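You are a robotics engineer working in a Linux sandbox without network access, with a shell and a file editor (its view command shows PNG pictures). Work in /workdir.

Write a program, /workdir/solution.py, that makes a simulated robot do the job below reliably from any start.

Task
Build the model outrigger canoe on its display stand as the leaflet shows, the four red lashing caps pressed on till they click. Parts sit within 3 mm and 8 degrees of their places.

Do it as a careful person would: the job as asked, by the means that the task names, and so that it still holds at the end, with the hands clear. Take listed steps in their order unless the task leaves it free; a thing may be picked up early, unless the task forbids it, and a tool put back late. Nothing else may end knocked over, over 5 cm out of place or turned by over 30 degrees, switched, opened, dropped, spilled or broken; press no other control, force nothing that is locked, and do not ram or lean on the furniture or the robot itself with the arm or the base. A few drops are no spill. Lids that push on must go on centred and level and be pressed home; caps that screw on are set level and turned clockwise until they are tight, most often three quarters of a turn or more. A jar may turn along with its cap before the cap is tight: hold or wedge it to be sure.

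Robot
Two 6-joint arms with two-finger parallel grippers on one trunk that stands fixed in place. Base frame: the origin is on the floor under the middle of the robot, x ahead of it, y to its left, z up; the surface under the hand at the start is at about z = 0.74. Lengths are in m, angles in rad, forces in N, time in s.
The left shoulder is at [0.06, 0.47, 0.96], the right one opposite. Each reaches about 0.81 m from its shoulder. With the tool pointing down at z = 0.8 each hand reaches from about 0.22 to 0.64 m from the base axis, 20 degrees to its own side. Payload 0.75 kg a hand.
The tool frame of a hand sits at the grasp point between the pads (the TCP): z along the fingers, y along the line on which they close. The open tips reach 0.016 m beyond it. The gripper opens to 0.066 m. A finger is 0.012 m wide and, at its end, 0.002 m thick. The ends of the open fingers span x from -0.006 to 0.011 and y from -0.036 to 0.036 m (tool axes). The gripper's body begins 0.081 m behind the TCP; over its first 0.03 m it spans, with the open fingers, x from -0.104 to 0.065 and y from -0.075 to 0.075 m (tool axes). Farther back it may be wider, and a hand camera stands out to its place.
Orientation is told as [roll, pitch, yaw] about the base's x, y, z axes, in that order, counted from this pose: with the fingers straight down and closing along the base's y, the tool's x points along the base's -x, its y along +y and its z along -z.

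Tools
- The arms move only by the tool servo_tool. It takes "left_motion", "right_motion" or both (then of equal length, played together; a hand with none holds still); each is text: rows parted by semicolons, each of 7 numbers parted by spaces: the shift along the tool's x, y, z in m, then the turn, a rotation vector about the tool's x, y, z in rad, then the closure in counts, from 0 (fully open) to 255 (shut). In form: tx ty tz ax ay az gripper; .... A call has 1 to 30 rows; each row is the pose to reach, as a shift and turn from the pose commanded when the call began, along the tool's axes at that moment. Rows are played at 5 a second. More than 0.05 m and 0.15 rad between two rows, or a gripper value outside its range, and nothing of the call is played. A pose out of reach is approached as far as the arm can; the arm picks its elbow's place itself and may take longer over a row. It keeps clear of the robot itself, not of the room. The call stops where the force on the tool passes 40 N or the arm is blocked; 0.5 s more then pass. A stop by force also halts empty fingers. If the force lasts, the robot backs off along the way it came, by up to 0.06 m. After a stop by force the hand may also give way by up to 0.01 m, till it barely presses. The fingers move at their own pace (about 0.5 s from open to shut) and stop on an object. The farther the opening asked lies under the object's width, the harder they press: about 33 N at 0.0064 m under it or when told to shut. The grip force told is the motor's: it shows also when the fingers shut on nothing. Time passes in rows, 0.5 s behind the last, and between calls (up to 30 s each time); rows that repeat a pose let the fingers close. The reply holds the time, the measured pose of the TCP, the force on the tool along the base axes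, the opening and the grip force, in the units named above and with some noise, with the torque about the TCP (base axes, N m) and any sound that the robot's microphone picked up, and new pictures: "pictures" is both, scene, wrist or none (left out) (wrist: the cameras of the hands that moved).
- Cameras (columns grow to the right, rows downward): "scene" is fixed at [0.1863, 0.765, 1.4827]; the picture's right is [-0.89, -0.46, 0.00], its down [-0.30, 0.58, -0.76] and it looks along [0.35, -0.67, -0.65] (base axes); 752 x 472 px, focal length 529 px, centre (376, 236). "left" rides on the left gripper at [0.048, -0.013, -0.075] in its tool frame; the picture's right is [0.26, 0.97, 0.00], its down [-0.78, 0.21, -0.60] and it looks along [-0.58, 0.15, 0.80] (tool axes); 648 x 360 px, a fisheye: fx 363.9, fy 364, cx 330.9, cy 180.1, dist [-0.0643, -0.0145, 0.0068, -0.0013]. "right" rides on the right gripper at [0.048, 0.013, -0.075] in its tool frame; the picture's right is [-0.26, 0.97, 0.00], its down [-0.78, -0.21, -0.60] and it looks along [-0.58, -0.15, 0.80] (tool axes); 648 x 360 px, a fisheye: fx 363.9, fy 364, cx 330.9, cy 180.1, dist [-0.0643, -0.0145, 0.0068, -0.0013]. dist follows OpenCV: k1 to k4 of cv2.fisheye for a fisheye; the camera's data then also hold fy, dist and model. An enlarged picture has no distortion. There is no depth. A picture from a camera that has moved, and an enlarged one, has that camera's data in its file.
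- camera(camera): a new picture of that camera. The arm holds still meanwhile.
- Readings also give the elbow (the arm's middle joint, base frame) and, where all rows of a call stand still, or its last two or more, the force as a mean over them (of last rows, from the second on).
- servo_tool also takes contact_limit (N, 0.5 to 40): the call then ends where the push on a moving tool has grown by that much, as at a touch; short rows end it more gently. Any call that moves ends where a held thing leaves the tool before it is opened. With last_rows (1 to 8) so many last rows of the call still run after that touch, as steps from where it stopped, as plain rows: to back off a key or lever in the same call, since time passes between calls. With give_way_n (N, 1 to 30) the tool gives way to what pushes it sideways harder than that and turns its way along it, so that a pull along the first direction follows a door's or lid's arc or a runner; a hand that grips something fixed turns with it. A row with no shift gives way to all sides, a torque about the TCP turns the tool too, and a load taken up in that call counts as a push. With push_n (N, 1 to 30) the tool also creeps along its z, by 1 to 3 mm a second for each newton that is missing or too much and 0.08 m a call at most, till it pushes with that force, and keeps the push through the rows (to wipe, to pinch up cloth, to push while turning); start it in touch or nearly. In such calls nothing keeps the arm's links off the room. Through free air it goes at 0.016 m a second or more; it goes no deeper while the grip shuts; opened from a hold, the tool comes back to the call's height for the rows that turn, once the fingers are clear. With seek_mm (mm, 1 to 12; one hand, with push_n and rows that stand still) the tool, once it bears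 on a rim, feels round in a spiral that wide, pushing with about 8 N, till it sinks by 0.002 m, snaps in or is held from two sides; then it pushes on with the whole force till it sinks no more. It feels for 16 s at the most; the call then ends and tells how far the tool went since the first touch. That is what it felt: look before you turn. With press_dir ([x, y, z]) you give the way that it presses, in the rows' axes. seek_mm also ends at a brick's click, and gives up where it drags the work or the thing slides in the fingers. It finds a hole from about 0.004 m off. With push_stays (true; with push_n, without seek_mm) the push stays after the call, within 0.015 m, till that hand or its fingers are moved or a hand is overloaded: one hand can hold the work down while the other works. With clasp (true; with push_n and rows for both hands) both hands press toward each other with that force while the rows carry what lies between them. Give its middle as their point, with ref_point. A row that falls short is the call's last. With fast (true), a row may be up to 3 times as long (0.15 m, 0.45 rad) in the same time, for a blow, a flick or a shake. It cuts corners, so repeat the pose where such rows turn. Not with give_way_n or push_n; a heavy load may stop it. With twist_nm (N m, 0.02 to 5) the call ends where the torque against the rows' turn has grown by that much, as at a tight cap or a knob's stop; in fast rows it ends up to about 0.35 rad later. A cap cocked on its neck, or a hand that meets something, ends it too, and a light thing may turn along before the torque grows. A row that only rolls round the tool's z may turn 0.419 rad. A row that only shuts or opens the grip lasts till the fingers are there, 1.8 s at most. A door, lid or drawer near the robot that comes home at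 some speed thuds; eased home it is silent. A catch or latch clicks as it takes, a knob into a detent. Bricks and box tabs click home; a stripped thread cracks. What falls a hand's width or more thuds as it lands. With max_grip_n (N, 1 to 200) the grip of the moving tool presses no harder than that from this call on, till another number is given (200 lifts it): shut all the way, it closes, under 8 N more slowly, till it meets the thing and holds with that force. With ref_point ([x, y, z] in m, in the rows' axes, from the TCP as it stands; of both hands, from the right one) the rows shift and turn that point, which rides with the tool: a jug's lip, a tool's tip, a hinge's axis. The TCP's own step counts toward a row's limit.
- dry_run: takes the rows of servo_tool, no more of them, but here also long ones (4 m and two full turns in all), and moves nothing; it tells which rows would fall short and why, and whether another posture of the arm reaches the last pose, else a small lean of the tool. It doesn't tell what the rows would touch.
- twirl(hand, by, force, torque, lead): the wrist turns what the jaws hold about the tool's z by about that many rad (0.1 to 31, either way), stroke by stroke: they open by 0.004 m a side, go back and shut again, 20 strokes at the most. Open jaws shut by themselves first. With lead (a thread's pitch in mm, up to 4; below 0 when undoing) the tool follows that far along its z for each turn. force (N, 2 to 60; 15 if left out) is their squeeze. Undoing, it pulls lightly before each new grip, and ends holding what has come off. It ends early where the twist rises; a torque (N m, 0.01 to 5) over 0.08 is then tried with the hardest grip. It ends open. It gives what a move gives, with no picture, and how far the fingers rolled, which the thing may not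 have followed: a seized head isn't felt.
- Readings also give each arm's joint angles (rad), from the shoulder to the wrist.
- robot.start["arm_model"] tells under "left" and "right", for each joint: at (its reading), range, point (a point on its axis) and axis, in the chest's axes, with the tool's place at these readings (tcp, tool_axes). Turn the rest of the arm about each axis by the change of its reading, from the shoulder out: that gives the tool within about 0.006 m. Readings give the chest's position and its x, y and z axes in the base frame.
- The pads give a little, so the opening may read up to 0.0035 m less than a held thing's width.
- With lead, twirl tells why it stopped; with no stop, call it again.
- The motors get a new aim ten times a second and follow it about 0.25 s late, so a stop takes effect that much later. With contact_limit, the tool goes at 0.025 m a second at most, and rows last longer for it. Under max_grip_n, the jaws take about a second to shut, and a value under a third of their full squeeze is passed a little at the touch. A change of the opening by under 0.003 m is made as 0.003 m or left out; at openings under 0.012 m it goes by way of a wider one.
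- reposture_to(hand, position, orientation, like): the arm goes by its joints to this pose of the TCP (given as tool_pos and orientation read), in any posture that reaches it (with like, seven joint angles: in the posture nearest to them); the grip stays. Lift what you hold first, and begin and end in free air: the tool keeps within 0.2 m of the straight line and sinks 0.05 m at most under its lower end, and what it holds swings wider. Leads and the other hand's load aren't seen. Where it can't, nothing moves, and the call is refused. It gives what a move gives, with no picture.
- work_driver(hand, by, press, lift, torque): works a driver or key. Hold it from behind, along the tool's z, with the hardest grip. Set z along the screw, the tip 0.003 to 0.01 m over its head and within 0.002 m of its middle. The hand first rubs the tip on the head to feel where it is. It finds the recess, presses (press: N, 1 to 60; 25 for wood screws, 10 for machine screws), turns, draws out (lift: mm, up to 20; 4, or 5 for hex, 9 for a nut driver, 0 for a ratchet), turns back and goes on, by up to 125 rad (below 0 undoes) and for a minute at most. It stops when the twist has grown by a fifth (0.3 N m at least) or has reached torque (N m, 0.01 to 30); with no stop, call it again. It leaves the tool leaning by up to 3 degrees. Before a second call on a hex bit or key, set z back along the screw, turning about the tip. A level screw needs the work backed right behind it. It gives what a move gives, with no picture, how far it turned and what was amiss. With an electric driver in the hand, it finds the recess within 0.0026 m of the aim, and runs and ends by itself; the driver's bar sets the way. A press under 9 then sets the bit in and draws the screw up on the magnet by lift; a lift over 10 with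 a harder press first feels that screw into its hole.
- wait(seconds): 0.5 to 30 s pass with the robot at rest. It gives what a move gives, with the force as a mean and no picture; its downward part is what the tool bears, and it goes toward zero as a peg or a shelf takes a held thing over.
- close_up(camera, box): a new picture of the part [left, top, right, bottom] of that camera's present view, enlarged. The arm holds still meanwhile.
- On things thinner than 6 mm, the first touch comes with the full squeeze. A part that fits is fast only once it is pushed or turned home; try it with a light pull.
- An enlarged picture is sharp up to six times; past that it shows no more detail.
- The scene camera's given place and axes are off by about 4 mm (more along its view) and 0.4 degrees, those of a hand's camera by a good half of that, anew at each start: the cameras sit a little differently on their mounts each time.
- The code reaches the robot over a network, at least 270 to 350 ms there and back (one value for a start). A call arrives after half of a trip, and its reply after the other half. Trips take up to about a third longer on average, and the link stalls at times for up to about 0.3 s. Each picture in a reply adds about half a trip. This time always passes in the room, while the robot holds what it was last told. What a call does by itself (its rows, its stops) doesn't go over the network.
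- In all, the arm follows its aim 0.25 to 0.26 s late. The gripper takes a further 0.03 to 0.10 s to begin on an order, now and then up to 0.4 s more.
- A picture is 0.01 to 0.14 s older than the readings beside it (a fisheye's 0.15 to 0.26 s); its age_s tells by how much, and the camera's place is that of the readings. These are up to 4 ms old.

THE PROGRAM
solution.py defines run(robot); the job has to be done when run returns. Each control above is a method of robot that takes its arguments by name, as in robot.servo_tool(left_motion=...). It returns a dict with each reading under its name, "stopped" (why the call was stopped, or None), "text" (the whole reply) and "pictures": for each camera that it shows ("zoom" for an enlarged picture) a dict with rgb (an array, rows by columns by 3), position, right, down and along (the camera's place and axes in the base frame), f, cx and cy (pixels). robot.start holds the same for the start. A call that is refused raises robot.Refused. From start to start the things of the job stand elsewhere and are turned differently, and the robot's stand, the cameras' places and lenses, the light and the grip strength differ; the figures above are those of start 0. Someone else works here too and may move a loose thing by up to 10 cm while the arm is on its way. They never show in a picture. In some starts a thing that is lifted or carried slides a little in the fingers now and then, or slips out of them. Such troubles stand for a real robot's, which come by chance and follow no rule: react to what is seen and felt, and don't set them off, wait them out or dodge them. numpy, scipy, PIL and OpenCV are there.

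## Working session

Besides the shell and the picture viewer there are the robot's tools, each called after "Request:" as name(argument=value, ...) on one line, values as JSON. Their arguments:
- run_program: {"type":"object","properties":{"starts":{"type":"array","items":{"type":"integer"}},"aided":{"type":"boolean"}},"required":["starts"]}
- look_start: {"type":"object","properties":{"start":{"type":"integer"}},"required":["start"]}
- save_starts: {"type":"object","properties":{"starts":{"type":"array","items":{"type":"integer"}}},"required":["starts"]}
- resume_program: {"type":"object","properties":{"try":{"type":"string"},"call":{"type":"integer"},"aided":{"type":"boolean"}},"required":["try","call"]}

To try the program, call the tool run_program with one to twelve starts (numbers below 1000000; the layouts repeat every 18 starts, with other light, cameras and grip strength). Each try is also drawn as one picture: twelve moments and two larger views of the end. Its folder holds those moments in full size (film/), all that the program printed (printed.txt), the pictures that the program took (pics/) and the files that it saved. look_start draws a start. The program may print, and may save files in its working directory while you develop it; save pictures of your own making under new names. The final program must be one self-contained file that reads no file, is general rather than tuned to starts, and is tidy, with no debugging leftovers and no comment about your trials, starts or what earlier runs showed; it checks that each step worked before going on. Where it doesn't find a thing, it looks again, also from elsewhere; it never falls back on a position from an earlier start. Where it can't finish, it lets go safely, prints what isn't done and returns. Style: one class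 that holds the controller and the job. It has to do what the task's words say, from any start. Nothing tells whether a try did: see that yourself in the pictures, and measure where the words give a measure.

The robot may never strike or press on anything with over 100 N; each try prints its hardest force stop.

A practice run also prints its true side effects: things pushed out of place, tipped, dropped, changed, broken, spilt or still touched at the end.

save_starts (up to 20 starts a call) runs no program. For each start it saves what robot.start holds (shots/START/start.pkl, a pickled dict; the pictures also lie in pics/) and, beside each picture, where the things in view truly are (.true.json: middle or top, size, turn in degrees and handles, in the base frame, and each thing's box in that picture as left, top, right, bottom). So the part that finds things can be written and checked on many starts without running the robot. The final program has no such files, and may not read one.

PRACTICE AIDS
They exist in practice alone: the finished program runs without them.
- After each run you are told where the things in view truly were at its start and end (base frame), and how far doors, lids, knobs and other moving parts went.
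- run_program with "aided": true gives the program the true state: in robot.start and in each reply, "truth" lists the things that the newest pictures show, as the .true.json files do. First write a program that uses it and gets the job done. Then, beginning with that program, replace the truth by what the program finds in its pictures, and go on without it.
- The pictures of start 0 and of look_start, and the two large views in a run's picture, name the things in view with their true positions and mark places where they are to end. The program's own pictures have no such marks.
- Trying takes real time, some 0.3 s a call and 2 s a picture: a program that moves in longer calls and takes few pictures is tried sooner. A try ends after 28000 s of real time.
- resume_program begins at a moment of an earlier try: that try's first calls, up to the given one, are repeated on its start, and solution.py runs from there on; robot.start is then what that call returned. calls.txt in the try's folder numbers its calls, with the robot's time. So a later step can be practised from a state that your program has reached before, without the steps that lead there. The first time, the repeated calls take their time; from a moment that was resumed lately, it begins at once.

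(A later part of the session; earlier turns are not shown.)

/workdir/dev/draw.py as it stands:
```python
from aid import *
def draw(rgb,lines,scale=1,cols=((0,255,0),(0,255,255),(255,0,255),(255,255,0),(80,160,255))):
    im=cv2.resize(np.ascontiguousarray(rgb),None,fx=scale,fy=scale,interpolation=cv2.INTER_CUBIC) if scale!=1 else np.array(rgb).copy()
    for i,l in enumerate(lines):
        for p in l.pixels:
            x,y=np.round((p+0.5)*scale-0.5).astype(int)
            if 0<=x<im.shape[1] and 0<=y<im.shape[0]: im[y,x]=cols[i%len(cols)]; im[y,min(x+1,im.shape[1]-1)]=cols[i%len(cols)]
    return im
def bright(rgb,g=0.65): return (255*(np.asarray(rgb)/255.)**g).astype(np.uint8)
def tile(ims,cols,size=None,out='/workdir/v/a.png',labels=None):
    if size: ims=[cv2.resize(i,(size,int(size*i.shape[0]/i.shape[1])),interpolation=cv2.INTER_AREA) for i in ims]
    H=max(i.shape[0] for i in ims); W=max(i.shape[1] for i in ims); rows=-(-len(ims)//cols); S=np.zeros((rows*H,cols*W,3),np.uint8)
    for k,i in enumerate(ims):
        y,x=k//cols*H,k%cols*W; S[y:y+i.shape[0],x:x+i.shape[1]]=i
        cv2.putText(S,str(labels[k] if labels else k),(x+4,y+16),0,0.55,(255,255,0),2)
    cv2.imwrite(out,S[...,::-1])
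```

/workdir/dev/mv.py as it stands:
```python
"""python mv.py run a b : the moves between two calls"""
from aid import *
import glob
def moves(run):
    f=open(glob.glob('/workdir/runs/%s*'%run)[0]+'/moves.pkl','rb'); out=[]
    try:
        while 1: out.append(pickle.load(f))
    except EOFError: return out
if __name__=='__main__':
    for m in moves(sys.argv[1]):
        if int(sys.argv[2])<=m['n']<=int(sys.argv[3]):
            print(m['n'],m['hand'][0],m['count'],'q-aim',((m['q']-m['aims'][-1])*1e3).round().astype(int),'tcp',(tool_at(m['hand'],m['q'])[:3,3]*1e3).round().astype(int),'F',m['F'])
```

```bash
cd /workdir; sed -n 1,262p src/fit.py
```

```text
from seek import *

SUBSETS = [list(joints) for count in range(6) for joints in itertools.combinations((0, 2, 3, 4, 5), count)]
# While the shoulder goes down, the elbow is aimed a little the same way, so that their friction does not add up to a force stop.
ELBOW_ALONG = np.eye(6)[2] * 0.5e-3
# A push of this many newtons or more is given as a short shove, since the robot stops it if it lasts.
FIRM = 26
PUSHES = (6, 9, 12, 15, 18, 21, 24, 28, 32, 37, 42, 48)


class Fit(Seek):
    # -------------------------------------------------------------- fitting a part

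    def rel(self, step):
        d = untwist(inverse(self.goal(step)) @ self.pose(step.thing))
        return np.r_[d[:3] * 1e3, np.degrees(d[3:])].round(1)

    def misses(self, step):
        """How far each of a part's joints is from being home."""
        return apply(inverse(self.goal(step)) @ self.pose(step.thing), step.points) - step.points

    def height(self, step):
        return self.misses(step)[:, 2].max()

    def above(self, step, height):
        """The tool's pose that has the held part this high over its place."""
        return self.goal(step) @ frame(p=Z * height) @ inverse(step.thing.T)

    def watch(self, step, hand, across=()):
        """Brings the other hand's camera to see the joints from another side; gives the way it then looks."""
        other, T = OTHER[hand], self.above(step, 0)
        skin = step.thing.form.skin[cKDTree(step.points).query(step.thing.form.skin)[0] < 0.014]
        points = np.concatenate([*[apply(shifted(self.goal(step), Z * (step.depth + z)), step.points) for z in (0, 0.003, 0.006, 0.01)],
                                 apply(self.pose(step.thing), thinned(skin, 8 * len(step.points)))])
        busy = np.concatenate([self.arm_cloud(hand, self.solve(hand, shifted(T, Z * z)), 0.03, self.load(hand)) for z in (0, 0.05)])
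        own = unit(points.mean(0) - (T @ self.arms[hand].camera.T)[:3, 3])
        self.peer(other, points, (0.2, 0.36), busy=busy, across=[own, *across], without=[step.thing])
        return unit(points.mean(0) - self.pose(self.arms[other].camera)[:3, 3])

    def unseen(self, step, hand):
        return self.arms[hand].load is step.thing and self.blind(step, hand, step.thing.T, self.opening(hand))

    def inspect(self, step, hand):
        """Fits a part and those that hold it to both hands' pictures; gives the scores, a row for each picture."""
        things = [step.thing, *{id(host): host.thing for host in step.hosts}.values()]
        fingers = self.fingers(self.arms[hand]) if self.arms[hand].load else []
        points = np.concatenate([apply(self.pose(step.thing), step.points), apply(shifted(self.goal(step), Z * step.depth), step.points)])
        scores = np.full((2, len(things)), np.nan)
        for row, side, first in zip(scores, (hand, OTHER[hand]), (int(self.unseen(step, hand)), 0)):
            row[first:] = self.look(self.arms[side].camera, things[first:] + fingers, points, 0.035)[:len(things) - first]
        self.note("  insp", *scores.round(2), "rel", self.rel(step))
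        return scores

    def make_sure(self, step, hand, thorough=False):
        """Inspects a part, after a search in pictures of the whole of it if that is asked for or the inspection leaves a doubt."""
        if not thorough:
            scores = self.inspect(step, hand)
            if not (scores[:, 0] < FAIR).any():
                return scores
        whole = self.regain(step.thing, [self.arms[side].camera for side in (hand, OTHER[hand])])
        if thorough or whole.any():
            scores = self.inspect(step, hand)
        scores[:, 0] = np.where(whole > GOOD, whole, scores[:, 0])
        return scores

    def stir(self, step, shift, turn):
        """Allows for the stand and the parts that hold this one having been nudged."""
        self.loosen(self.the("stand"), [0.7 * shift, 0.7 * shift, 0], [0, 0, 0.7 * turn])
        for host in step.hosts:
            self.loosen(host.thing, np.array([0.7, 0.7, 0.3]) * shift, np.array([0.3, 0.3, 0.7]) * turn)

    def hover_turn(self, step, hand):
        """Chooses which way round a symmetric part goes in."""
        thing, points, width = step.thing, self.cloud(), self.arms[hand].grasp.width
        turns = KINDS[thing.kind].turns
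        tools = self.goal(step) @ turns @ inverse(thing.T)
        costs = self.awkwardness(hand, tools, width, step.depth + 0.02) + [min(9, self.tightness(hand, T, width, points)) for T in tools]
        if costs.min() >= 9 and self.clearance(hand, self.solve(hand, tools[costs.argmin()]), points, width + 4 * MM) < 0 or np.isinf(costs.min()):
            self.set_aside(hand)
            raise Setback("the %s can't go in as it is held" % thing.kind)
        self.rename(thing, inverse(turns[costs.argmin()]))

    def present(self, step, hand, views):
        """Brings the held part over its place, and has the other hand's camera see it there from so many sides."""
        rays, good = [], 0
        for _ in range(3 + views):
            if not good:
                self.hover_turn(step, hand)
                self.carry(hand, shifted(self.goal(step), Z * (step.depth + 0.02)))
                self.loosen_grip(hand)
                self.stir(step, 0.4, 0.002)
            rays = [*[0.6 * ray for ray in rays], self.watch(step, hand, rays)]
            scores = self.make_sure(step, hand, not good and step.thing.form.radius > LONG)
            if (scores[:, 1:] < POOR).all():
                self.stir(step, 5, 0.03)
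                scores = self.make_sure(step, hand)
            if (scores[:, 1:] < POOR).all():
                self.lose(self.the("stand"), "the stand is not where it was")
            good = good + 1 if scores[1, 0] > FAIR and not (scores < POOR).any() and angle(self.tool(hand), self.above(step, 0)) < 0.15 else 0
            if good == views:
                return
        if not (scores[:, 0] > FAIR).any():
            self.set_aside(hand)
            raise Setback("the %s can't be made out in the hand" % step.kind)

    def to_go(self, hand, T, point):
        """The twist (at a point of the tool, base axes) that takes the tool to T, and its change per joint."""
        W = self.tool(hand)
        miss = np.r_[apply(T, point) - apply(W, point), untwist(T @ inverse(W))[3:]]
        return miss, adjoint(shifted(W, -apply(W, point))) @ jacobian(hand, self.joints(hand))

    def trim(self, hand, T, point, tilt, spin):
        """Turns as few joints as will do, till a dip by the shoulder alone would take a point of the tool to where it is at T."""
        weights = 1 / np.array([0.5 * MM, 0.5 * MM, 1, tilt, tilt, spin])
        for _ in range(7):
            miss, J = self.to_go(hand, T, point)
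            dip = J[:, 1] / J[2, 1]
            miss, J = (miss - dip * miss[2]) * weights, (J - np.outer(dip, J[2])) * weights[:, None]
            ways = np.zeros((len(SUBSETS), 6))
            for way, joints in zip(ways[1:], SUBSETS[1:]):
                way[joints] = np.linalg.lstsq(J[:, joints], miss, rcond=None)[0]
            costs = ((miss - ways @ J.T) ** 2).sum(1) + 0.35 * (ways != 0) @ ((J * JITTER) ** 2).sum(0) + ((ways / 0.06) ** 2).sum(1)
            if norm(miss) < 1.1 or costs.argmin() == 0:
                break
            self.inch(hand, ways[costs.argmin()])
            if self.to_go(hand, T, point)[0][2] > -1.7 * MM:
                self.slide(hand, shifted(T, Z * 0.0055), 0.05)
        self.note("  trimmed", _, miss.round(1), round(self.to_go(hand, T, point)[0][2] * -1e3, 1))

    def dip(self, hand, T, point):
        arm, q, (miss, J) = self.arms[hand], self.joints(hand), self.to_go(hand, T, point)
        way = np.eye(6)[1] * miss[2] / J[2, 1]
        self.send(hand, [tool_at(hand, q + way - self.lag(arm, q, np.sign(way) + ELBOW_ALONG))])

    def wiggle(self, step, hand, height, radius):
        T, centre = self.above(step, height), apply(self.pose(step.thing), step.points.mean(0))
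        sway = 8 * radius * (len(step.points) > 1)
        path = [frame(rotation(Z * sway * math.sin(2.3 * a)), centre + radius * np.array([math.cos(a), math.sin(a), 0])) @ shifted(T, -centre)
                for a in np.arange(9) * np.pi / 4]
        self.play(hand, [self.solve(hand, W) for W in (*path, T)], 0.05, learn=False)

    def sunk_to(self, step, hand):
        """How high the held part is over its place; beyond the cradles it can tip the boat instead of going in, which only pictures show."""
        memory = self.remember()
        if step.hosts[0].kind == "hull" and abs(step.T[0, 3]) > 0.1:
            hull = step.hosts[0]
            cradle = self.pose(hull.thing) @ frame(p=hull.points[int(step.T[0, 3] > 0)])
            self.loosen(hull.thing, 0.3, [0.004, 0.025, 0.004], cradle)
            self.loosen(step.thing, 0.3, [0.003, 0.008, 0.003], self.pads(hand))
            self.inspect(step, hand)
        height = self.height(step)
        self.restore(memory)
        return height

    def lower(self, step, hand, radii):
        """Lowers the held part into its joints, circling with these radii where it sticks on their rims; tells whether it got home."""
        aim = min(step.depth, self.height(step)) - 3.5 * MM
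        self.dip(hand, self.above(step, aim), apply(step.thing.T, step.points.mean(0)))
        while True:
            height = self.sunk_to(step, hand)
            self.note("  down", round(aim * 1e3, 1), self.rel(step), round(height * 1e3, 1))
            if height < 1.1 * MM:
                return True
            if height - aim > 2.8 * MM:
                for radius in radii if height > step.depth - 3 * MM else (1, 1.8, 2.6):
                    self.wiggle(step, hand, height - 3 * MM, radius * MM)
                    aim = self.sunk_to(step, hand)
                    self.note("  wiggle", radius, self.rel(step), round(aim * 1e3, 1))
                    if aim < max(height - 1.7 * MM, 1.1 * MM):
                        break
                else:
                    return height < 2 * MM
                if aim < 1.1 * MM:
                    return True
            if aim < -2.4 * MM:
                return height < 2 * MM
            aim = max(aim - 4 * MM, -2.5 * MM)
            self.slide(hand, self.above(step, aim), 0.03, learn=False)

    def insert(self, step, hand, attempt):
        """Aims the held part at its joints and lowers it; tells whether it is home."""
        grasp, heard, wary = self.arms[hand].grasp, self.clicks, attempt < 2
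        for height in (0.009, 0.0045):
            self.slide(hand, self.above(step, step.depth + height), 0.05)
        scores = self.make_sure(step, hand)
        if (scores[:, 0] < POOR).all() or wary and (scores[1] < POOR).any():
            return False
        spin = 0.5 * MM / max(norm(step.points[0] - step.points[-1]) / 2, 0.02)
        self.trim(hand, self.above(step, step.depth - 0.5 * MM), apply(step.thing.T, step.points.mean(0)), 0.015, spin)
        home = self.lower(step, hand, () if wary and norm(grasp.point - step.points.mean(0)) > 0.035 else (1, 1.8, 2.6)[:attempt + 1])
        self.loosen_grip(hand)
        self.stir(step, 0.4, 0.002)
        scores = self.make_sure(step, hand)
        if 1.6 * MM < self.height(step) < step.depth - 3 * MM:
            home = self.lower(step, hand, ())
        elif self.height(step) > 1.6 * MM:
            home = False
        step.clicked = self.clicks > heard
        doubtful = wary and ((scores[1, 1:] < POOR).all() or norm(self.misses(step)[:, :2], axis=1).max() > 3.2 * MM)
        return step.clicked or not doubtful and (home or self.sunk_to(step, hand) < 1.6 * MM)

    def fit(self, step, hand):
        """Fits the held part; as long as it doesn't go in, it is lifted and looked at afresh."""
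        arm = self.arms[hand]
        for _ in range(3):
            self.present(step, hand, 1 + (step.attempts > 0 or self.unseen(step, hand)))
            step.attempts += 1
            if self.insert(step, hand, step.attempts - 1):
                return
            self.slide(hand, shifted(self.tool(hand), Z * max(step.depth + 0.014 - self.height(step), 0)), 0.04, learn=False)
            self.stir(step, 1, 0.004)
            self.covariance[arm.wobble_at, arm.wobble_at] += np.diag(WOBBLE) ** 2
        step.failures.append((hand, inverse(step.thing.T)))
        raise Setback("the %s did not go in" % step.kind)

    def in_place(self, step):
        """Tells whether a part sits home; one that is down in its joints can't truly be beside them."""
        goal, W, misses = self.goal(step), self.pose(step.thing), self.misses(step)
        turns = KINDS[step.kind].turns
        turned = min(angle(goal @ turn, W) for turn in turns) if len(turns) <= 2 else math.acos(min(1, goal[:3, 2] @ W[:3, 2]))
        return step.clicked or misses[:, 2].max() < 2.4 * MM and norm(misses, axis=1).max() < 4 * MM and turned < 0.125

    def shows(self, step, hand):
        """Tells whether both hands' pictures show a part that has been left on the stand."""
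        joint = frame(p=apply(self.pose(step.thing), step.points.mean(0)))
        self.loosen(step.thing, [0.7, 0.7, 1.5], 0.035 if len(step.points) == 1 else 0.015, joint)
        self.stir(step, 0.4, 0.002)
        return (self.make_sure(step, hand, step.thing.form.radius > LONG and len(step.points) == 1)[:, 0] > FAIR).any()

    def reconsider(self, step):
        """Takes a close look with both hands at a part that has been left in its place, from other sides if need be."""
        points, seen = np.array([self.middle(step.thing), *apply(self.pose(step.thing), step.points)]), []
        for _ in range(3):
            rays = []
            for hand in sorted(HANDS, key=lambda hand: norm(SHOULDER[hand] - points[0])):
                self.peer(hand, points, np.add((0.18, 0.34), step.thing.form.radius / 2), across=rays, unlike=seen, without=[step.thing])
                rays.append(unit(points[0] - self.pose(self.arms[hand].camera)[:3, 3]))
            if self.shows(step, hand):
                return
            seen = [0.6 * ray for ray in rays]
        self.lose(step.thing, "the %s has left its place" % step.kind, fallen=True)

    def face(self, thing, views):
        """Finds which way the tiki looks, from up to so many sides."""
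        yaws, scores, rays = np.radians(np.arange(0, 360, 3)), 0, []
        drawn = ~thing.form.edges[:, 3].any(1)
        marks = Record(**{**vars(thing.form), "edges": thing.form.edges[drawn], "sharp": thing.form.sharp[drawn]})
        for i in range(views):
            middle = self.middle(thing)
            hand = HANDS[int(middle[1] < 0) ^ (i % 2 and abs(middle[1]) < 0.2)]
            self.retire(OTHER[hand])
            if not self.peer(hand, middle + np.outer([-0.01, 0.015], Z), (0.13, 0.26), across=[0.8 * Z], unlike=rays, without=[thing]):
                continue
            camera = self.arms[hand].camera
            rays.append(unit((middle - self.pose(camera)[:3, 3]) * [1, 1, 0]))
            view = self.photograph(camera, apply(self.pose(thing), thing.form.corners))
            self.match(view, [thing])
            T, covers = inverse(self.pose(camera)) @ self.pose(thing), [cover[1:] for cover in self.covers(view) if cover[0] is not thing]
            lines = [outline(view, marks, T @ placed(yaw=yaw), covers, 400) for yaw in yaws]
            gain = view.f * MM / T[2, 3]
            scores = scores + np.array([(closeness(view, line.pixels, line.normals, 1.5 + 0.4 * gain) - 0.35).sum() * 4 / gain for line in lines])
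            self.note("  face", hand, rays[-1], round(scores.max()), scores.argmax() * 3, round(np.roll(scores, -scores.argmax())[8:-8].max()))
```

```bash
cd /workdir/dev; export OMP_NUM_THREADS=1 OPENBLAS_NUM_THREADS=1; export PYTHONPATH=$PYTHONPATH:/workdir/dev; python devkit.py 041_start64 "(1079,1115)" 6 320; python mv.py 041_start64 1094 1113 | cut -c1-200
```

```text
1097 r 5 q-aim [  7  54  28  -3 -12  -2] tcp [ 441 -119  967] F [0.7, 2.7, -13.5]
1098 r 1 q-aim [  6  52  32  -3 -17   6] tcp [ 440 -118  974] F [0.7, 2.9, -14.2]
1099 l 13 q-aim [-1  7 14  6 -4  1] tcp [318 -26 906] F [-3.9, 13.8, 1.0]
1111 r 19 q-aim [-1 21  0  1 -9  2] tcp [ 238 -420 1070] F [9.9, 3.9, 5.1]
1112 l 9 q-aim [ 4 42  2 -7  1 -5] tcp [335  35 957] F [5.4, -7.9, -3.6]
```

View /workdir/v/a.png

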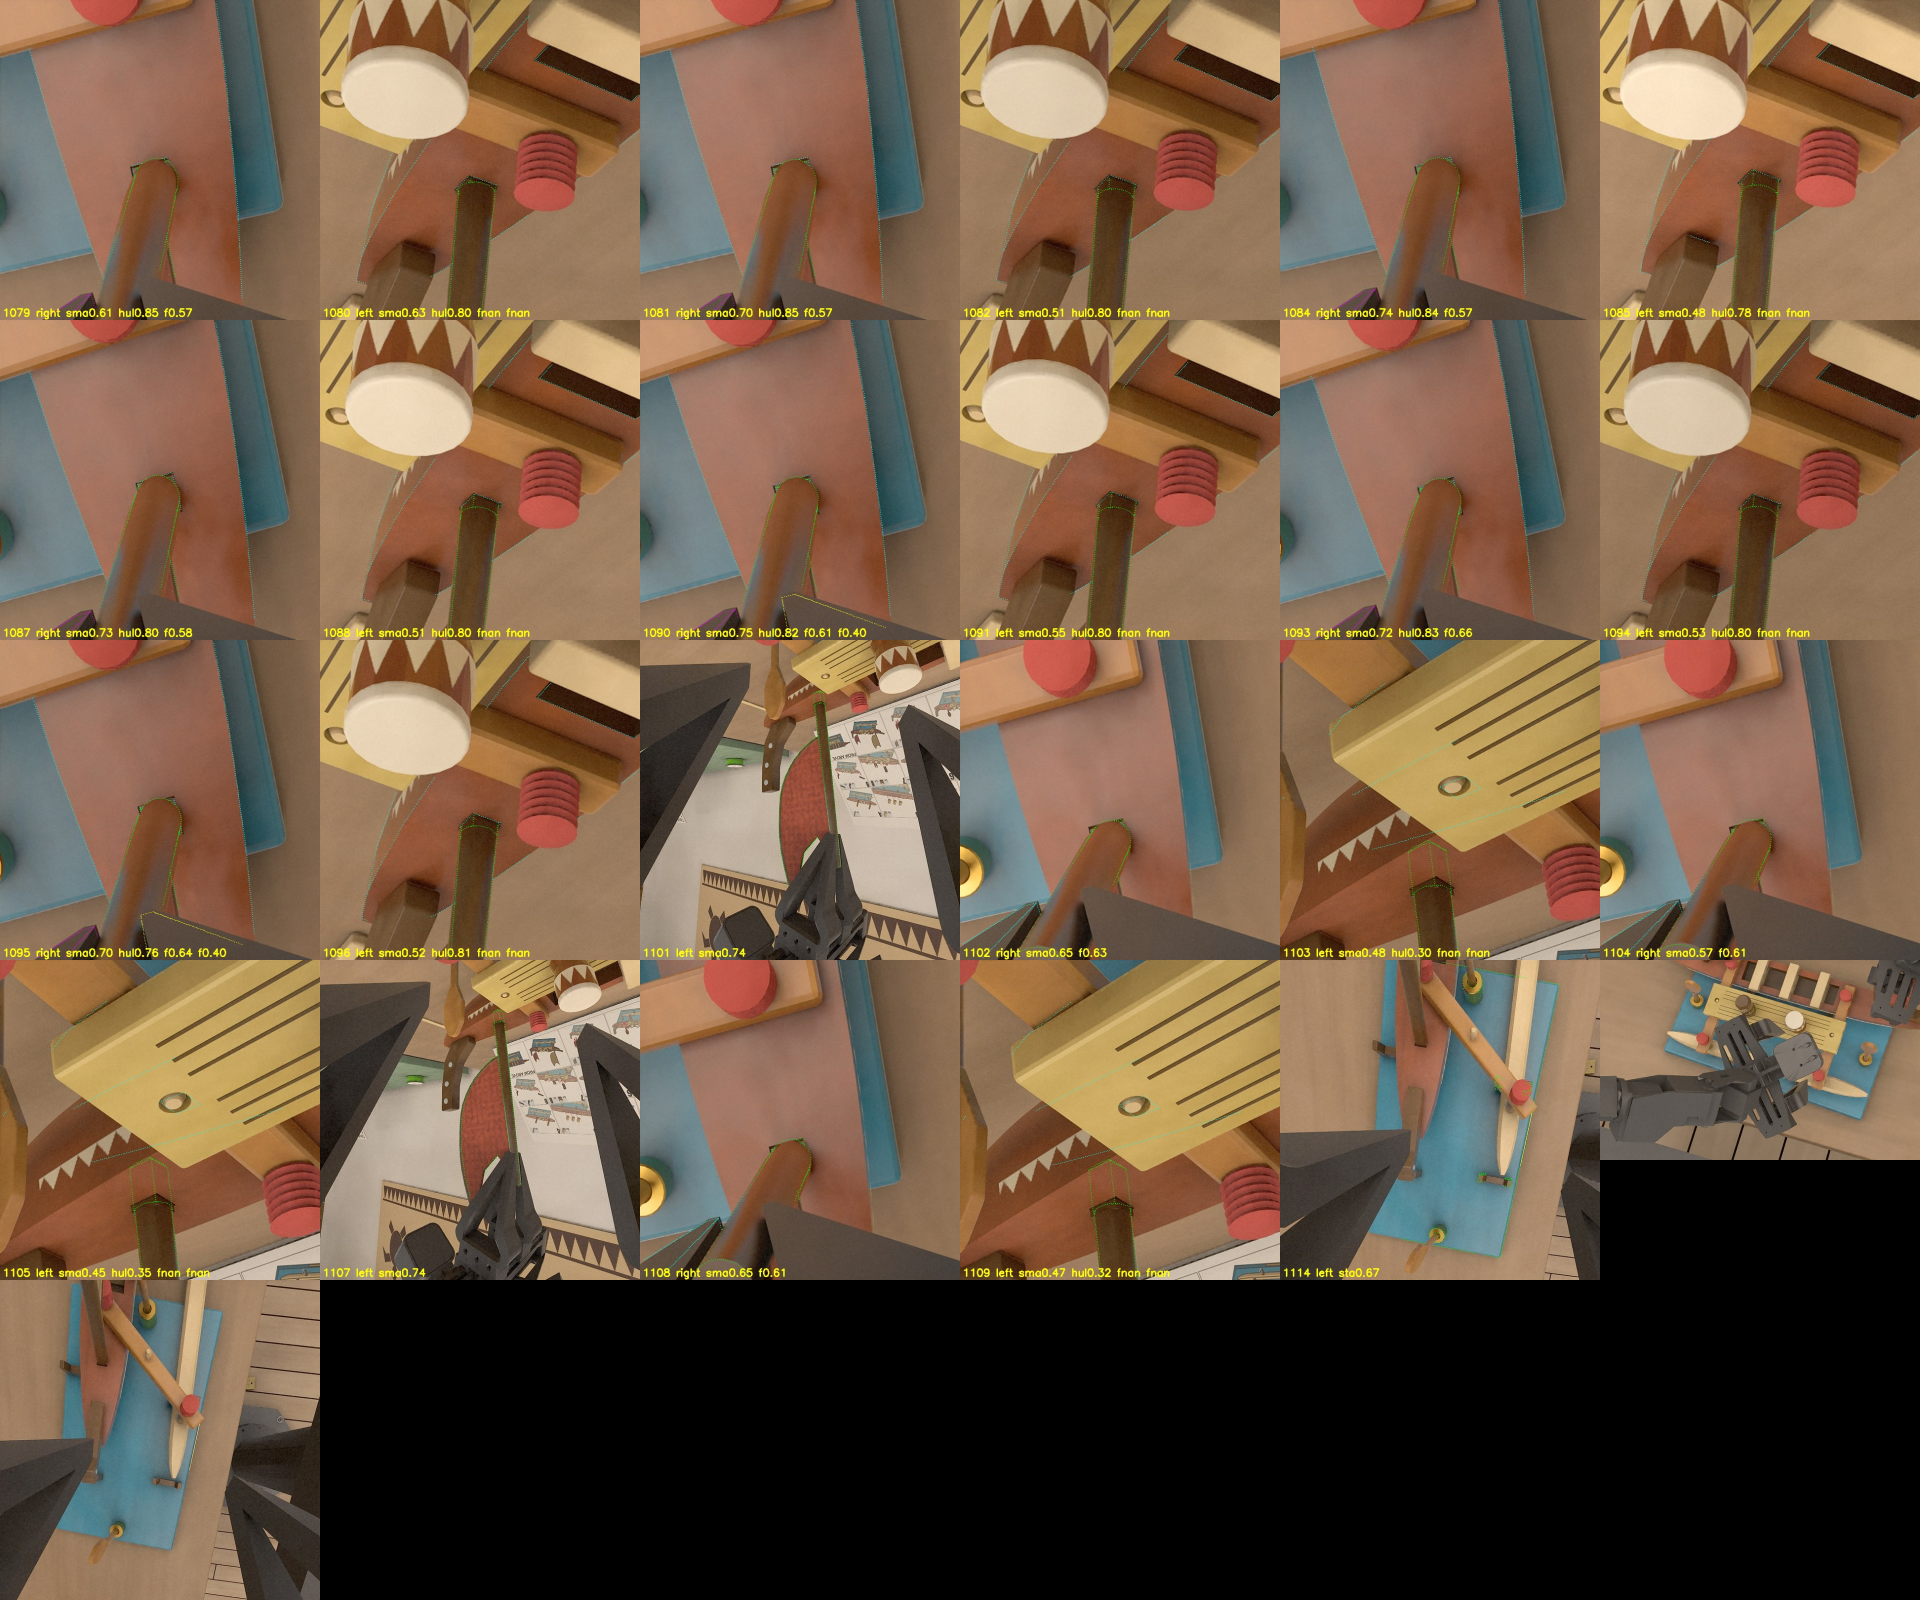

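```bash
cd /workdir; for s in 54 55 58 59 60 63 65; do echo "== $s"; grep "SETBACK\|ASTRAY\|!!\|ROUTE\|park\|MISSING \[.\+\]" runs/041_start$s/log.txt | grep -v "'heard': 'snap'}" | cut -c1-190; done; sed -n '/^def leaflet/,$p' src/kit.py
```

```text
== 54
== 55
[189 365s] park seat
   !! 577 servo_tool {'heard': 'snap', 'stopped in row 3 (left hand)': 'the force on the tool passed its limit at 40 N (the readings are from after the stop); the commanded pose is now the m
   !! 594 servo_tool {'stopped in row 3 (right hand)': 'the force on the tool passed its limit at 40 N (the readings are from after the stop); the commanded pose is now the measured one', 's
   !! 599 servo_tool {'stopped in row 4 (right hand)': 'the force on the tool passed its limit at 40 N (the readings are from after the stop); the commanded pose is now the measured one', 's
   !! 604 servo_tool {'stopped in row 4 (right hand)': 'the force on the tool passed its limit at 42 N (the readings are from after the stop); the commanded pose is now the measured one', 's
   !! 609 servo_tool {'heard': 'snap', 'stopped in row 3 (right hand)': 'the force on the tool passed its limit at 48 N (the readings are from after the stop); the commanded pose is now the 
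[795 1456s] SETBACK Setback('the tiki does not sit right')
[1292 2239s] SETBACK Setback('the small_sail did not go in')
== 58
[120 188s] park cap
[134 216s] park cap
[151 250s] park boom
== 59
[91 156s] MISSING ['rail']
   !! 99 servo_tool {'stopped in row 6 (left hand)': 'the force on the tool passed its limit at 40 N (the readings are from after the stop); the commanded pose is now the measured one', 'sto
[99 173s] SETBACK Setback('the left hand was stopped: stopped in row 6 (left hand): the force on the tool passed its limit at 40 N (the readings are from after the stop); the commanded pose 
   !! 116 servo_tool {'stopped in row 5 (left hand)': 'the force on the tool passed its limit at 40 N (the readings are from after the stop); the commanded pose is now the measured one', 'st
[116 199s] SETBACK Setback('the left hand was stopped: stopped in row 5 (left hand): the force on the tool passed its limit at 40 N (the readings are from after the stop); the commanded pose
[172 295s] park cap
[207 365s] park boom
[248 459s] SETBACK Setback('the stand is not where it was dragged')
[267 494s] SETBACK Setback('the stand is not where it was dragged')
[282 523s] SETBACK Setback('the stand is not where it was dragged')
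[332 599s] SETBACK Setback('the stand is not where it was dragged')
[758 1327s] SETBACK Setback('no way to take the cap to its place')
[758 1327s] SETBACK Setback('no way to take the cap to its place')
[758 1327s] SETBACK Setback('no way to take the cap to its place')
[758 1327s] SETBACK Setback('no way to take the cap to its place')
[758 1327s] SETBACK Setback('no way to take the cap to its place')
[758 1327s] SETBACK Setback('no way to take the cap to its place')
[758 1327s] SETBACK Setback('no way to take the cap to its place')
   !! 838 servo_tool {'stopped in row 2 (right hand)': 'the force on the tool passed its limit at 40 N (the readings are from after the stop); the commanded pose is now the measured one', 's
[1061 1870s] park large_sail
[1396 2436s] SETBACK Setback("the small_sail can't go in as it is held")
[1460 2555s] ASTRAY right [-0.     0.001 -0.019]
== 60
[2 7s] ASTRAY left [-0.004  0.008 -0.027]
[146 240s] park seat
[213 365s] park cap
   !! 608 servo_tool {'stopped in row 6 (right hand)': 'the held thing left the tool; the commanded pose is now the measured one', 'stopped': 'stopped in row 6 (right hand): the held thing l
[608 1057s] SETBACK Setback('the right hand was stopped: stopped in row 6 (right hand): the held thing left the tool; the commanded pose is now the measured one')
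[685 1177s] park small_sail
   !! 1030 servo_tool {'heard': 'thud', 'stopped in row 5 (right hand)': 'the held thing left the tool; the commanded pose is now the measured one', 'stopped': 'stopped in row 5 (right hand)
[1030 1754s] SETBACK Setback('the right hand was stopped: stopped in row 5 (right hand): the held thing left the tool; the commanded pose is now the measured one')
[1089 1874s] SETBACK Setback('the small_sail is not where it was')
== 63
[127 214s] park seat
[145 252s] park cap
[159 276s] park seat
   !! 552 servo_tool {'stopped in row 3 (right hand)': 'the force on the tool passed its limit at 40 N (the readings are from after the stop); the commanded pose is now the measured one', 's
   !! 556 servo_tool {'stopped in row 4 (right hand)': 'the force on the tool passed its limit at 40 N (the readings are from after the stop); the commanded pose is now the measured one', 's
[564 1047s] SETBACK Setback('the right hand slid off its cap')
[601 1103s] SETBACK Setback('the right hand slid off its cap')
[640 1161s] SETBACK Setback('the right hand slid off its cap')
== 65
   !! 564 servo_tool {'heard': 'snap', 'stopped in row 3 (left hand)': 'the force on the tool passed its limit at 40 N (the readings are from after the stop); the commanded pose is now the m
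def leaflet():
    """The steps in the leaflet's order.

    Each has a part's place on the stand (mm), how deep the part goes in, and its joints: the step that holds it there
    and the point of the part that first engages.
    """
    steps = []

    def step(name, place, depth, *joints):
        steps.append(Record(kind=name, T=placed(*place), depth=depth * MM, thing=None, done=False, clicked=False, attempts=0, failures=[],
                            hosts=[host for host, _ in joints], points=np.array([point for _, point in joints]) * MM))
        return steps[-1]

    keel, foot, hull_y, float_y = 21.3, (0, 0, 0), 54.75, -61.25
    deck, middle = keel + 39.6, (hull_y + float_y) / 2
    stand = step("stand", (0, 0, 0), 0)
    outrigger = step("float", (0, float_y, keel), 12, (stand, (-50, 0, 0)), (stand, (50, 0, 0)))
    hull = step("hull", (0, hull_y, keel), 12, (stand, (-60, 0, 0)), (stand, (60, 0, 0)))
    for x in (46, 0, -46):
        step("seat", (x, hull_y, deck - 13.2), 13.2, (hull, foot))
    booms = [step("boom", (x, middle, deck), 19.4, (hull, (0, 58, 0)), (outrigger, (0, -58, 0))) for x in (85, -85)]
    for host, x in itertools.product((hull, outrigger), (85, -85)):
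        step("cap", (x, host.T[1, 3] / MM, deck + 10.7), 8.7, (host, foot))
    platform = step("platform", (0, middle, deck + 9.8), 9.2, (booms[0], (85, 0, 0)), (booms[1], (-85, 0, 0)))
    step("tiki", (-36, middle, deck + 18.8), 10, (platform, foot))
    step("drum", (36, middle, deck + 18.8), 10, (platform, foot))
    step("prow", (-178, hull_y, deck), 15.2, (hull, (0, 0, -15.2)))
    step("stern", (178, hull_y, deck), 15.2, (hull, (0, 0, -15.2)))
    for x in (128.3, -128.3):
        step("paddle", (x, -5.3, 14), 16.3, (stand, foot))
    step("large_sail", (-128, hull_y, deck - 14), 14, (hull, foot))
    step("small_sail", (128, hull_y, deck - 14), 14, (hull, foot))
    return steps
```

```bash
cd /workdir; L(){ awk -v a=$2 -v b=$3 -F'[][ ]+' '($2>=a&&$2<=b)||($2=="!!"&&$3>=a&&$3<=b)' runs/$1/log.txt | cut -c1-150; }; L 041_start59 91 345 | grep -v "insp\|  down\|sighted\|trimmed"; echo; L 041_start59 735 790
```

```text
[91 156s] MISSING ['rail']
[91 156s] ----- 1 float
[91 156s] drag 13.71 -> 9.93
[98 171s] grip stand left 37.2 37.0
   !! 99 servo_tool {'stopped in row 6 (left hand)': 'the force on the tool passed its limit at 40 N (the readings are from after the stop); the comma
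[99 173s] SETBACK Setback('the left hand was stopped: stopped in row 6 (left hand): the force on the tool passed its limit at 40 N (the readings are f
[102 178s] examine [667. 172. 748.] ['stand']
[103 178s]   try stand [0.7   0.922 0.875]
[104 178s] confirm scene stand [np.float64(0.72)] [664. 171. 757.]
[106 182s] recheck stand True True
[106 182s] drag 13.81 -> 9.99
[115 197s] grip stand left 37.2 37.0
   !! 116 servo_tool {'stopped in row 5 (left hand)': 'the force on the tool passed its limit at 40 N (the readings are from after the stop); the comm
[116 199s] SETBACK Setback('the left hand was stopped: stopped in row 5 (left hand): the force on the tool passed its limit at 40 N (the readings are 
[119 204s] examine [667. 172. 748.] ['stand']
[120 204s]   try stand [0.713 0.874 0.875]
[121 204s] confirm scene stand [np.float64(0.72)] [663. 171. 757.]
[123 208s] recheck stand True True
[123 208s] drag 13.84 -> 11.08
[132 225s] grip stand left 37.2 37.0
[137 239s] plan 1.35 left [24.  0.  9.] [-0.407  0.    -0.914] None
[145 251s] grip float left 19.6 20.6
[152 270s]   REGAIN float [0.78 0.75] [0.76 0.71] [ 0.8  0.6 -1.1  0.5 -2.2 -1.2]
[164 286s]   wiggle 1 [ 1.1 -0.4  4.9 -0.2 -0.  -0.1] 5.0
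[165 289s]   wiggle 1.8 [ 0.4 -0.5  1.6 -0.2  0.3  0. ] 1.8
[172 295s] ----- 2 hull
[172 295s] park cap
[172 295s] plan 3.09 left [0.  0.  9.5] [ 0.588  0.    -0.809] relay
[180 318s] grip cap left 13.6 15.6
[188 328s] plan 0.04 right [0.  0.  9.5] [ 0.208  0.    -0.978] None
[198 348s] grip cap right 13.9 15.6
[207 365s] park boom
[207 365s] plan 1.28 right [ 0. 52.  6.] [ 0.    -0.743 -0.669] None
[214 380s] grip boom right 13.9 14.2
[222 397s] plan 2.88 right [23.  0. 25.] [-0.588  0.    -0.809] None
[231 419s] grip hull right 46.1 45.5
[233 427s] drag 11.82 -> 0.66
[242 442s] grip stand left 37.2 37.0
[248 459s] SETBACK Setback('the stand is not where it was dragged')
[248 459s] examine [436.  19. 748.] ['stand']
[249 459s]   try stand [0.616 0.735 0.906]
[250 459s] confirm scene stand [np.float64(0.71)] [443.  60. 757.]
[253 470s] recheck stand True True
[253 470s] drag 3.38 -> 0.62
[262 484s] grip stand left 37.2 37.0
[267 494s] SETBACK Setback('the stand is not where it was dragged')
[267 494s] examine [398.  53. 748.] ['stand']
[268 494s]   try stand [0.713 0.801 0.922]
[269 494s] confirm scene stand [np.float64(0.71)] [416.  82. 757.]
[271 503s] recheck stand True True
[271 503s] drag 2.48 -> 0.64
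[277 513s] grip stand left 37.2 37.0
[282 523s] SETBACK Setback('the stand is not where it was dragged')
[282 523s] examine [395.  63. 748.] ['stand']
[283 523s]   try stand [0.724 0.81  0.953]
[284 523s] confirm scene stand [np.float64(0.73)] [415.  82. 757.]
[286 527s] recheck stand True True
[286 527s] drag 2.36 -> 0.63
[292 538s] grip stand left 37.2 37.0
[297 545s] drag 2.32 -> 0.63
[305 556s] grip stand left 37.2 37.0
[310 565s] drag 2.23 -> 0.64
[316 575s] grip stand left 37.2 37.0
[321 583s] drag 2.22 -> 0.63
[327 591s] grip stand left 37.2 37.0
[332 599s] SETBACK Setback('the stand is not where it was dragged')
[332 599s] examine [417.  78. 748.] ['stand']
[333 599s]   try stand [0.702 0.895 0.953]
[334 599s] confirm scene stand [np.float64(0.71)] [416.  83. 757.]
[336 605s] recheck stand True True
[336 605s] drag 2.21 -> 0.62
[343 616s] grip stand left 37.2 37.0

[736 1293s]   sighted cap [0.854 0.754 0.828]
[738 1296s] grip cap right 13.8 15.6
[744 1312s]   insp [0.82 0.78] [0.73 0.8 ] rel [ 1.3  0.6 26.9 -1.3 -0.1 -0.5]
[748 1316s]   insp [0.83 0.8 ] [0.76 0.79] rel [ 0.6 -0.3 12.6 -0.2  0.2 -0.3]
[750 1320s]   trimmed 2 [ 0.2  0.7  0.  -0.  -0.4  0.1] 6.0
[751 1321s]   down 5.2 [ 0.5 -1.   6.  -0.5  0.1 -0.1] 6.0
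[752 1323s]   down 1.2 [ 0.3 -0.3 -0.2 -0.1 -0.2 -0.1] -0.2
[754 1323s]   insp [0.83 0.79] [0.82 0.83] rel [ 0.   0.3 -0.1 -0.   0.   0.1]
[758 1327s]   insp [0.85 0.81] [0.82 0.83] rel [-0.2  0.3 -0.1 -0.2 -0.2 -0.1]
[758 1327s] ----- 9 cap
[758 1327s] plan inf left [0.  0.  9.5] [0. 0. 1.] None
[758 1327s] SETBACK Setback('no way to take the cap to its place')
[758 1327s] plan inf left [0.  0.  9.5] [0. 0. 1.] None
[758 1327s] SETBACK Setback('no way to take the cap to its place')
[758 1327s] plan inf left [0.  0.  9.5] [0. 0. 1.] None
[758 1327s] SETBACK Setback('no way to take the cap to its place')
[758 1327s] plan inf left [0.  0.  9.5] [0. 0. 1.] None
[758 1327s] SETBACK Setback('no way to take the cap to its place')
[758 1327s] plan inf left [0.  0.  9.5] [0. 0. 1.] None
[758 1327s] SETBACK Setback('no way to take the cap to its place')
[758 1327s] plan inf left [0.  0.  9.5] [0. 0. 1.] None
[758 1327s] SETBACK Setback('no way to take the cap to its place')
[758 1327s] plan inf left [0.  0.  9.5] [0. 0. 1.] None
[758 1327s] SETBACK Setback('no way to take the cap to its place')
[758 1327s] plan 3.87 right [0.  0.  9.5] [ 0.  0. -1.] relay
[760 1345s]   sighted cap [0.847]
[762 1347s]   sighted cap [0.846 0.757 0.857]
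[767 1354s] grip cap right 13.4 15.6
[770 1359s]   sighted cap [0.77]
[775 1366s]   sighted cap [0.849]
[775 1366s] plan 1.78 left [0.  0.  9.5] [-0.588  0.    -0.809] None
[778 1376s]   sighted cap [0.81]
[780 1378s]   sighted cap [0.827 0.844 0.753]
[782 1383s] grip cap left 13.6 15.6
[787 1396s]   insp [0.8  0.77] [0.78 0.77] rel [-2.7 -3.2 24.7  0.9  0.9  0.2]
```

```bash
cd /workdir/dev; export OMP_NUM_THREADS=1 OPENBLAS_NUM_THREADS=1; export PYTHONPATH=$PYTHONPATH:/workdir/dev; python devkit.py 041_start59 "[93,95,104,248,250,253,255,257,267,269,282,297]" 4 420; python mv.py 041_start59 95 101 | cut -c1-200;  python mv.py 041_start59 240 298 | cut -c1-200
```

```text
96 l 8 q-aim [ 0  4  8 -1  0  7] tcp [606 122 776] F [3.2, -2.4, 4.3]
97 l 2 q-aim [ 1 46 14  0  1  5] tcp [606 121 779] F [-1.8, 3.2, -4.7]
98 l 2 q-aim [ 2 45 10  1  9  3] tcp [606 120 781] F [-11.4, 9.8, -0.4]
99 l 47 q-aim [ 200  225 -439 -666  178 1627] tcp [605 121 781] F [-22.1, 15.7, -0.3]
101 l 2 q-aim [ 0 32  2  1  3  0] tcp [605 121 781] F [-0.3, -0.3, -1.7]
240 l 1 q-aim [-1  1 13  2 -6 -2] tcp [568 138 783] F [-2.2, 2.4, 4.5]
241 l 1 q-aim [ 2  5 13  1  1 -5] tcp [566 139 779] F [-14.4, 10.3, 4.2]
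242 l 2 q-aim [ 4  6 10 -4  5  2] tcp [566 139 779] F [-13.3, 9.7, 3.3]
244 l 45 q-aim [-20   4   6   8 -14  21] tcp [369  73 782] F [2.7, 5.3, 6.0]
245 l 2 q-aim [ 0  9  4 -6 -1  7] tcp [359  69 779] F [0.8, 0.5, 4.5]
246 l 5 q-aim [ 3 38  3  1 -5 -6] tcp [359  86 821] F [9.2, -9.8, -8.0]
247 l 7 q-aim [-1 44 14  4 -6  9] tcp [391  65 947] F [1.0, -0.7, -7.4]
252 l 17 q-aim [-3 10  7 -3  2 -8] tcp [345  -5 983] F [-9.9, 18.8, -5.1]
254 l 11 q-aim [ 3  8 -1 -1  3  8] tcp [367  62 822] F [0.7, -0.8, 5.1]
256 l 3 q-aim [-4 11 -7 -3  7 -2] tcp [368  62 798] F [1.5, -2.1, 4.4]
258 l 3 q-aim [-2  9 -8 -2 12 -5] tcp [366  62 779] F [1.8, -2.7, 5.0]
259 l 1 q-aim [ 1 50 -9  2 10 -4] tcp [366  62 779] F [10.9, -14.8, -5.7]
260 l 1 q-aim [ 1 50 -7 -4  7  0] tcp [366  62 778] F [11.5, -15.4, -6.8]
261 l 1 q-aim [ 1 48  0  0 -2  4] tcp [364  63 777] F [10.9, -15.0, -6.6]
262 l 2 q-aim [ 2 48  0 -2  1  3] tcp [364  63 777] F [4.2, -4.2, -3.2]
263 l 21 q-aim [ 0 46 -7  2  9  7] tcp [340 109 777] F [10.1, -14.0, -1.4]
264 l 2 q-aim [ 0 44 -5  1  7  0] tcp [340 109 777] F [7.9, -11.0, -5.9]
265 l 5 q-aim [  1  41  19  -4 -14   3] tcp [340 110 821] F [0.5, -2.4, -8.1]
266 l 5 q-aim [-2 43 -4  8  3 -1] tcp [365 123 936] F [9.0, -11.0, -2.0]
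270 l 12 q-aim [  5   1  21  -7 -10  -1] tcp [ 374   81 1000] F [-13.9, 13.4, -6.3]
272 l 9 q-aim [-4  2  5  4  1  5] tcp [341 106 822] F [2.7, -1.0, 5.2]
274 l 4 q-aim [-2  4 -2 -5  9  5] tcp [341 105 798] F [1.9, -1.6, 4.7]
276 l 3 q-aim [ 2  1  2 -7  7  2] tcp [341 106 778] F [1.1, -1.5, 5.3]
277 l 2 q-aim [ 1  2  2 -3  7 -2] tcp [341 106 778] F [-0.3, 0.2, 6.3]
278 l 8 q-aim [ 4 31  3  2 -1 12] tcp [339 112 778] F [8.6, -11.2, -5.9]
279 l 2 q-aim [ 4 29  5  0 -3  4] tcp [339 112 778] F [4.3, -6.3, -5.1]
280 l 5 q-aim [ 2 42 11 -7 -5  7] tcp [339 112 823] F [1.7, 0.0, -9.0]
281 l 9 q-aim [ -3  -2  33   6 -19   7] tcp [401  66 948] F [-11.8, 18.6, -3.4]
285 l 1 q-aim [ 1 30 12  1 -4 -3] tcp [400  66 944] F [11.2, -15.6, 2.4]
287 l 10 q-aim [ 5 47 -7 -5 11 -1] tcp [340 106 822] F [9.0, -13.0, -5.2]
289 l 4 q-aim [ 4  4 -2 -5  6  5] tcp [341 107 797] F [1.1, -2.5, 5.1]
291 l 3 q-aim [ 2  1  3 -7  1  7] tcp [340 108 777] F [1.8, -2.5, 4.6]
292 l 2 q-aim [ 3  2  5 -7 -1  7] tcp [340 108 777] F [3.8, -4.3, 8.7]
293 l 8 q-aim [ 5 19  7  1  0 15] tcp [340 111 777] F [-6.2, 5.0, -1.7]
294 l 2 q-aim [ 3 19  8  3  0 -1] tcp [340 112 777] F [-4.6, 3.5, -1.6]
295 l 5 q-aim [ 2 46  8 -4 -4  0] tcp [341 112 821] F [-0.1, 1.1, -8.0]
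296 l 4 q-aim [  0  37  17  -7  -4 -10] tcp [369 123 943] F [-1.2, -1.4, -7.7]
298 l 4 q-aim [-3  9 -9  1 11 -5] tcp [343 108 821] F [1.5, -1.9, 4.9]
```

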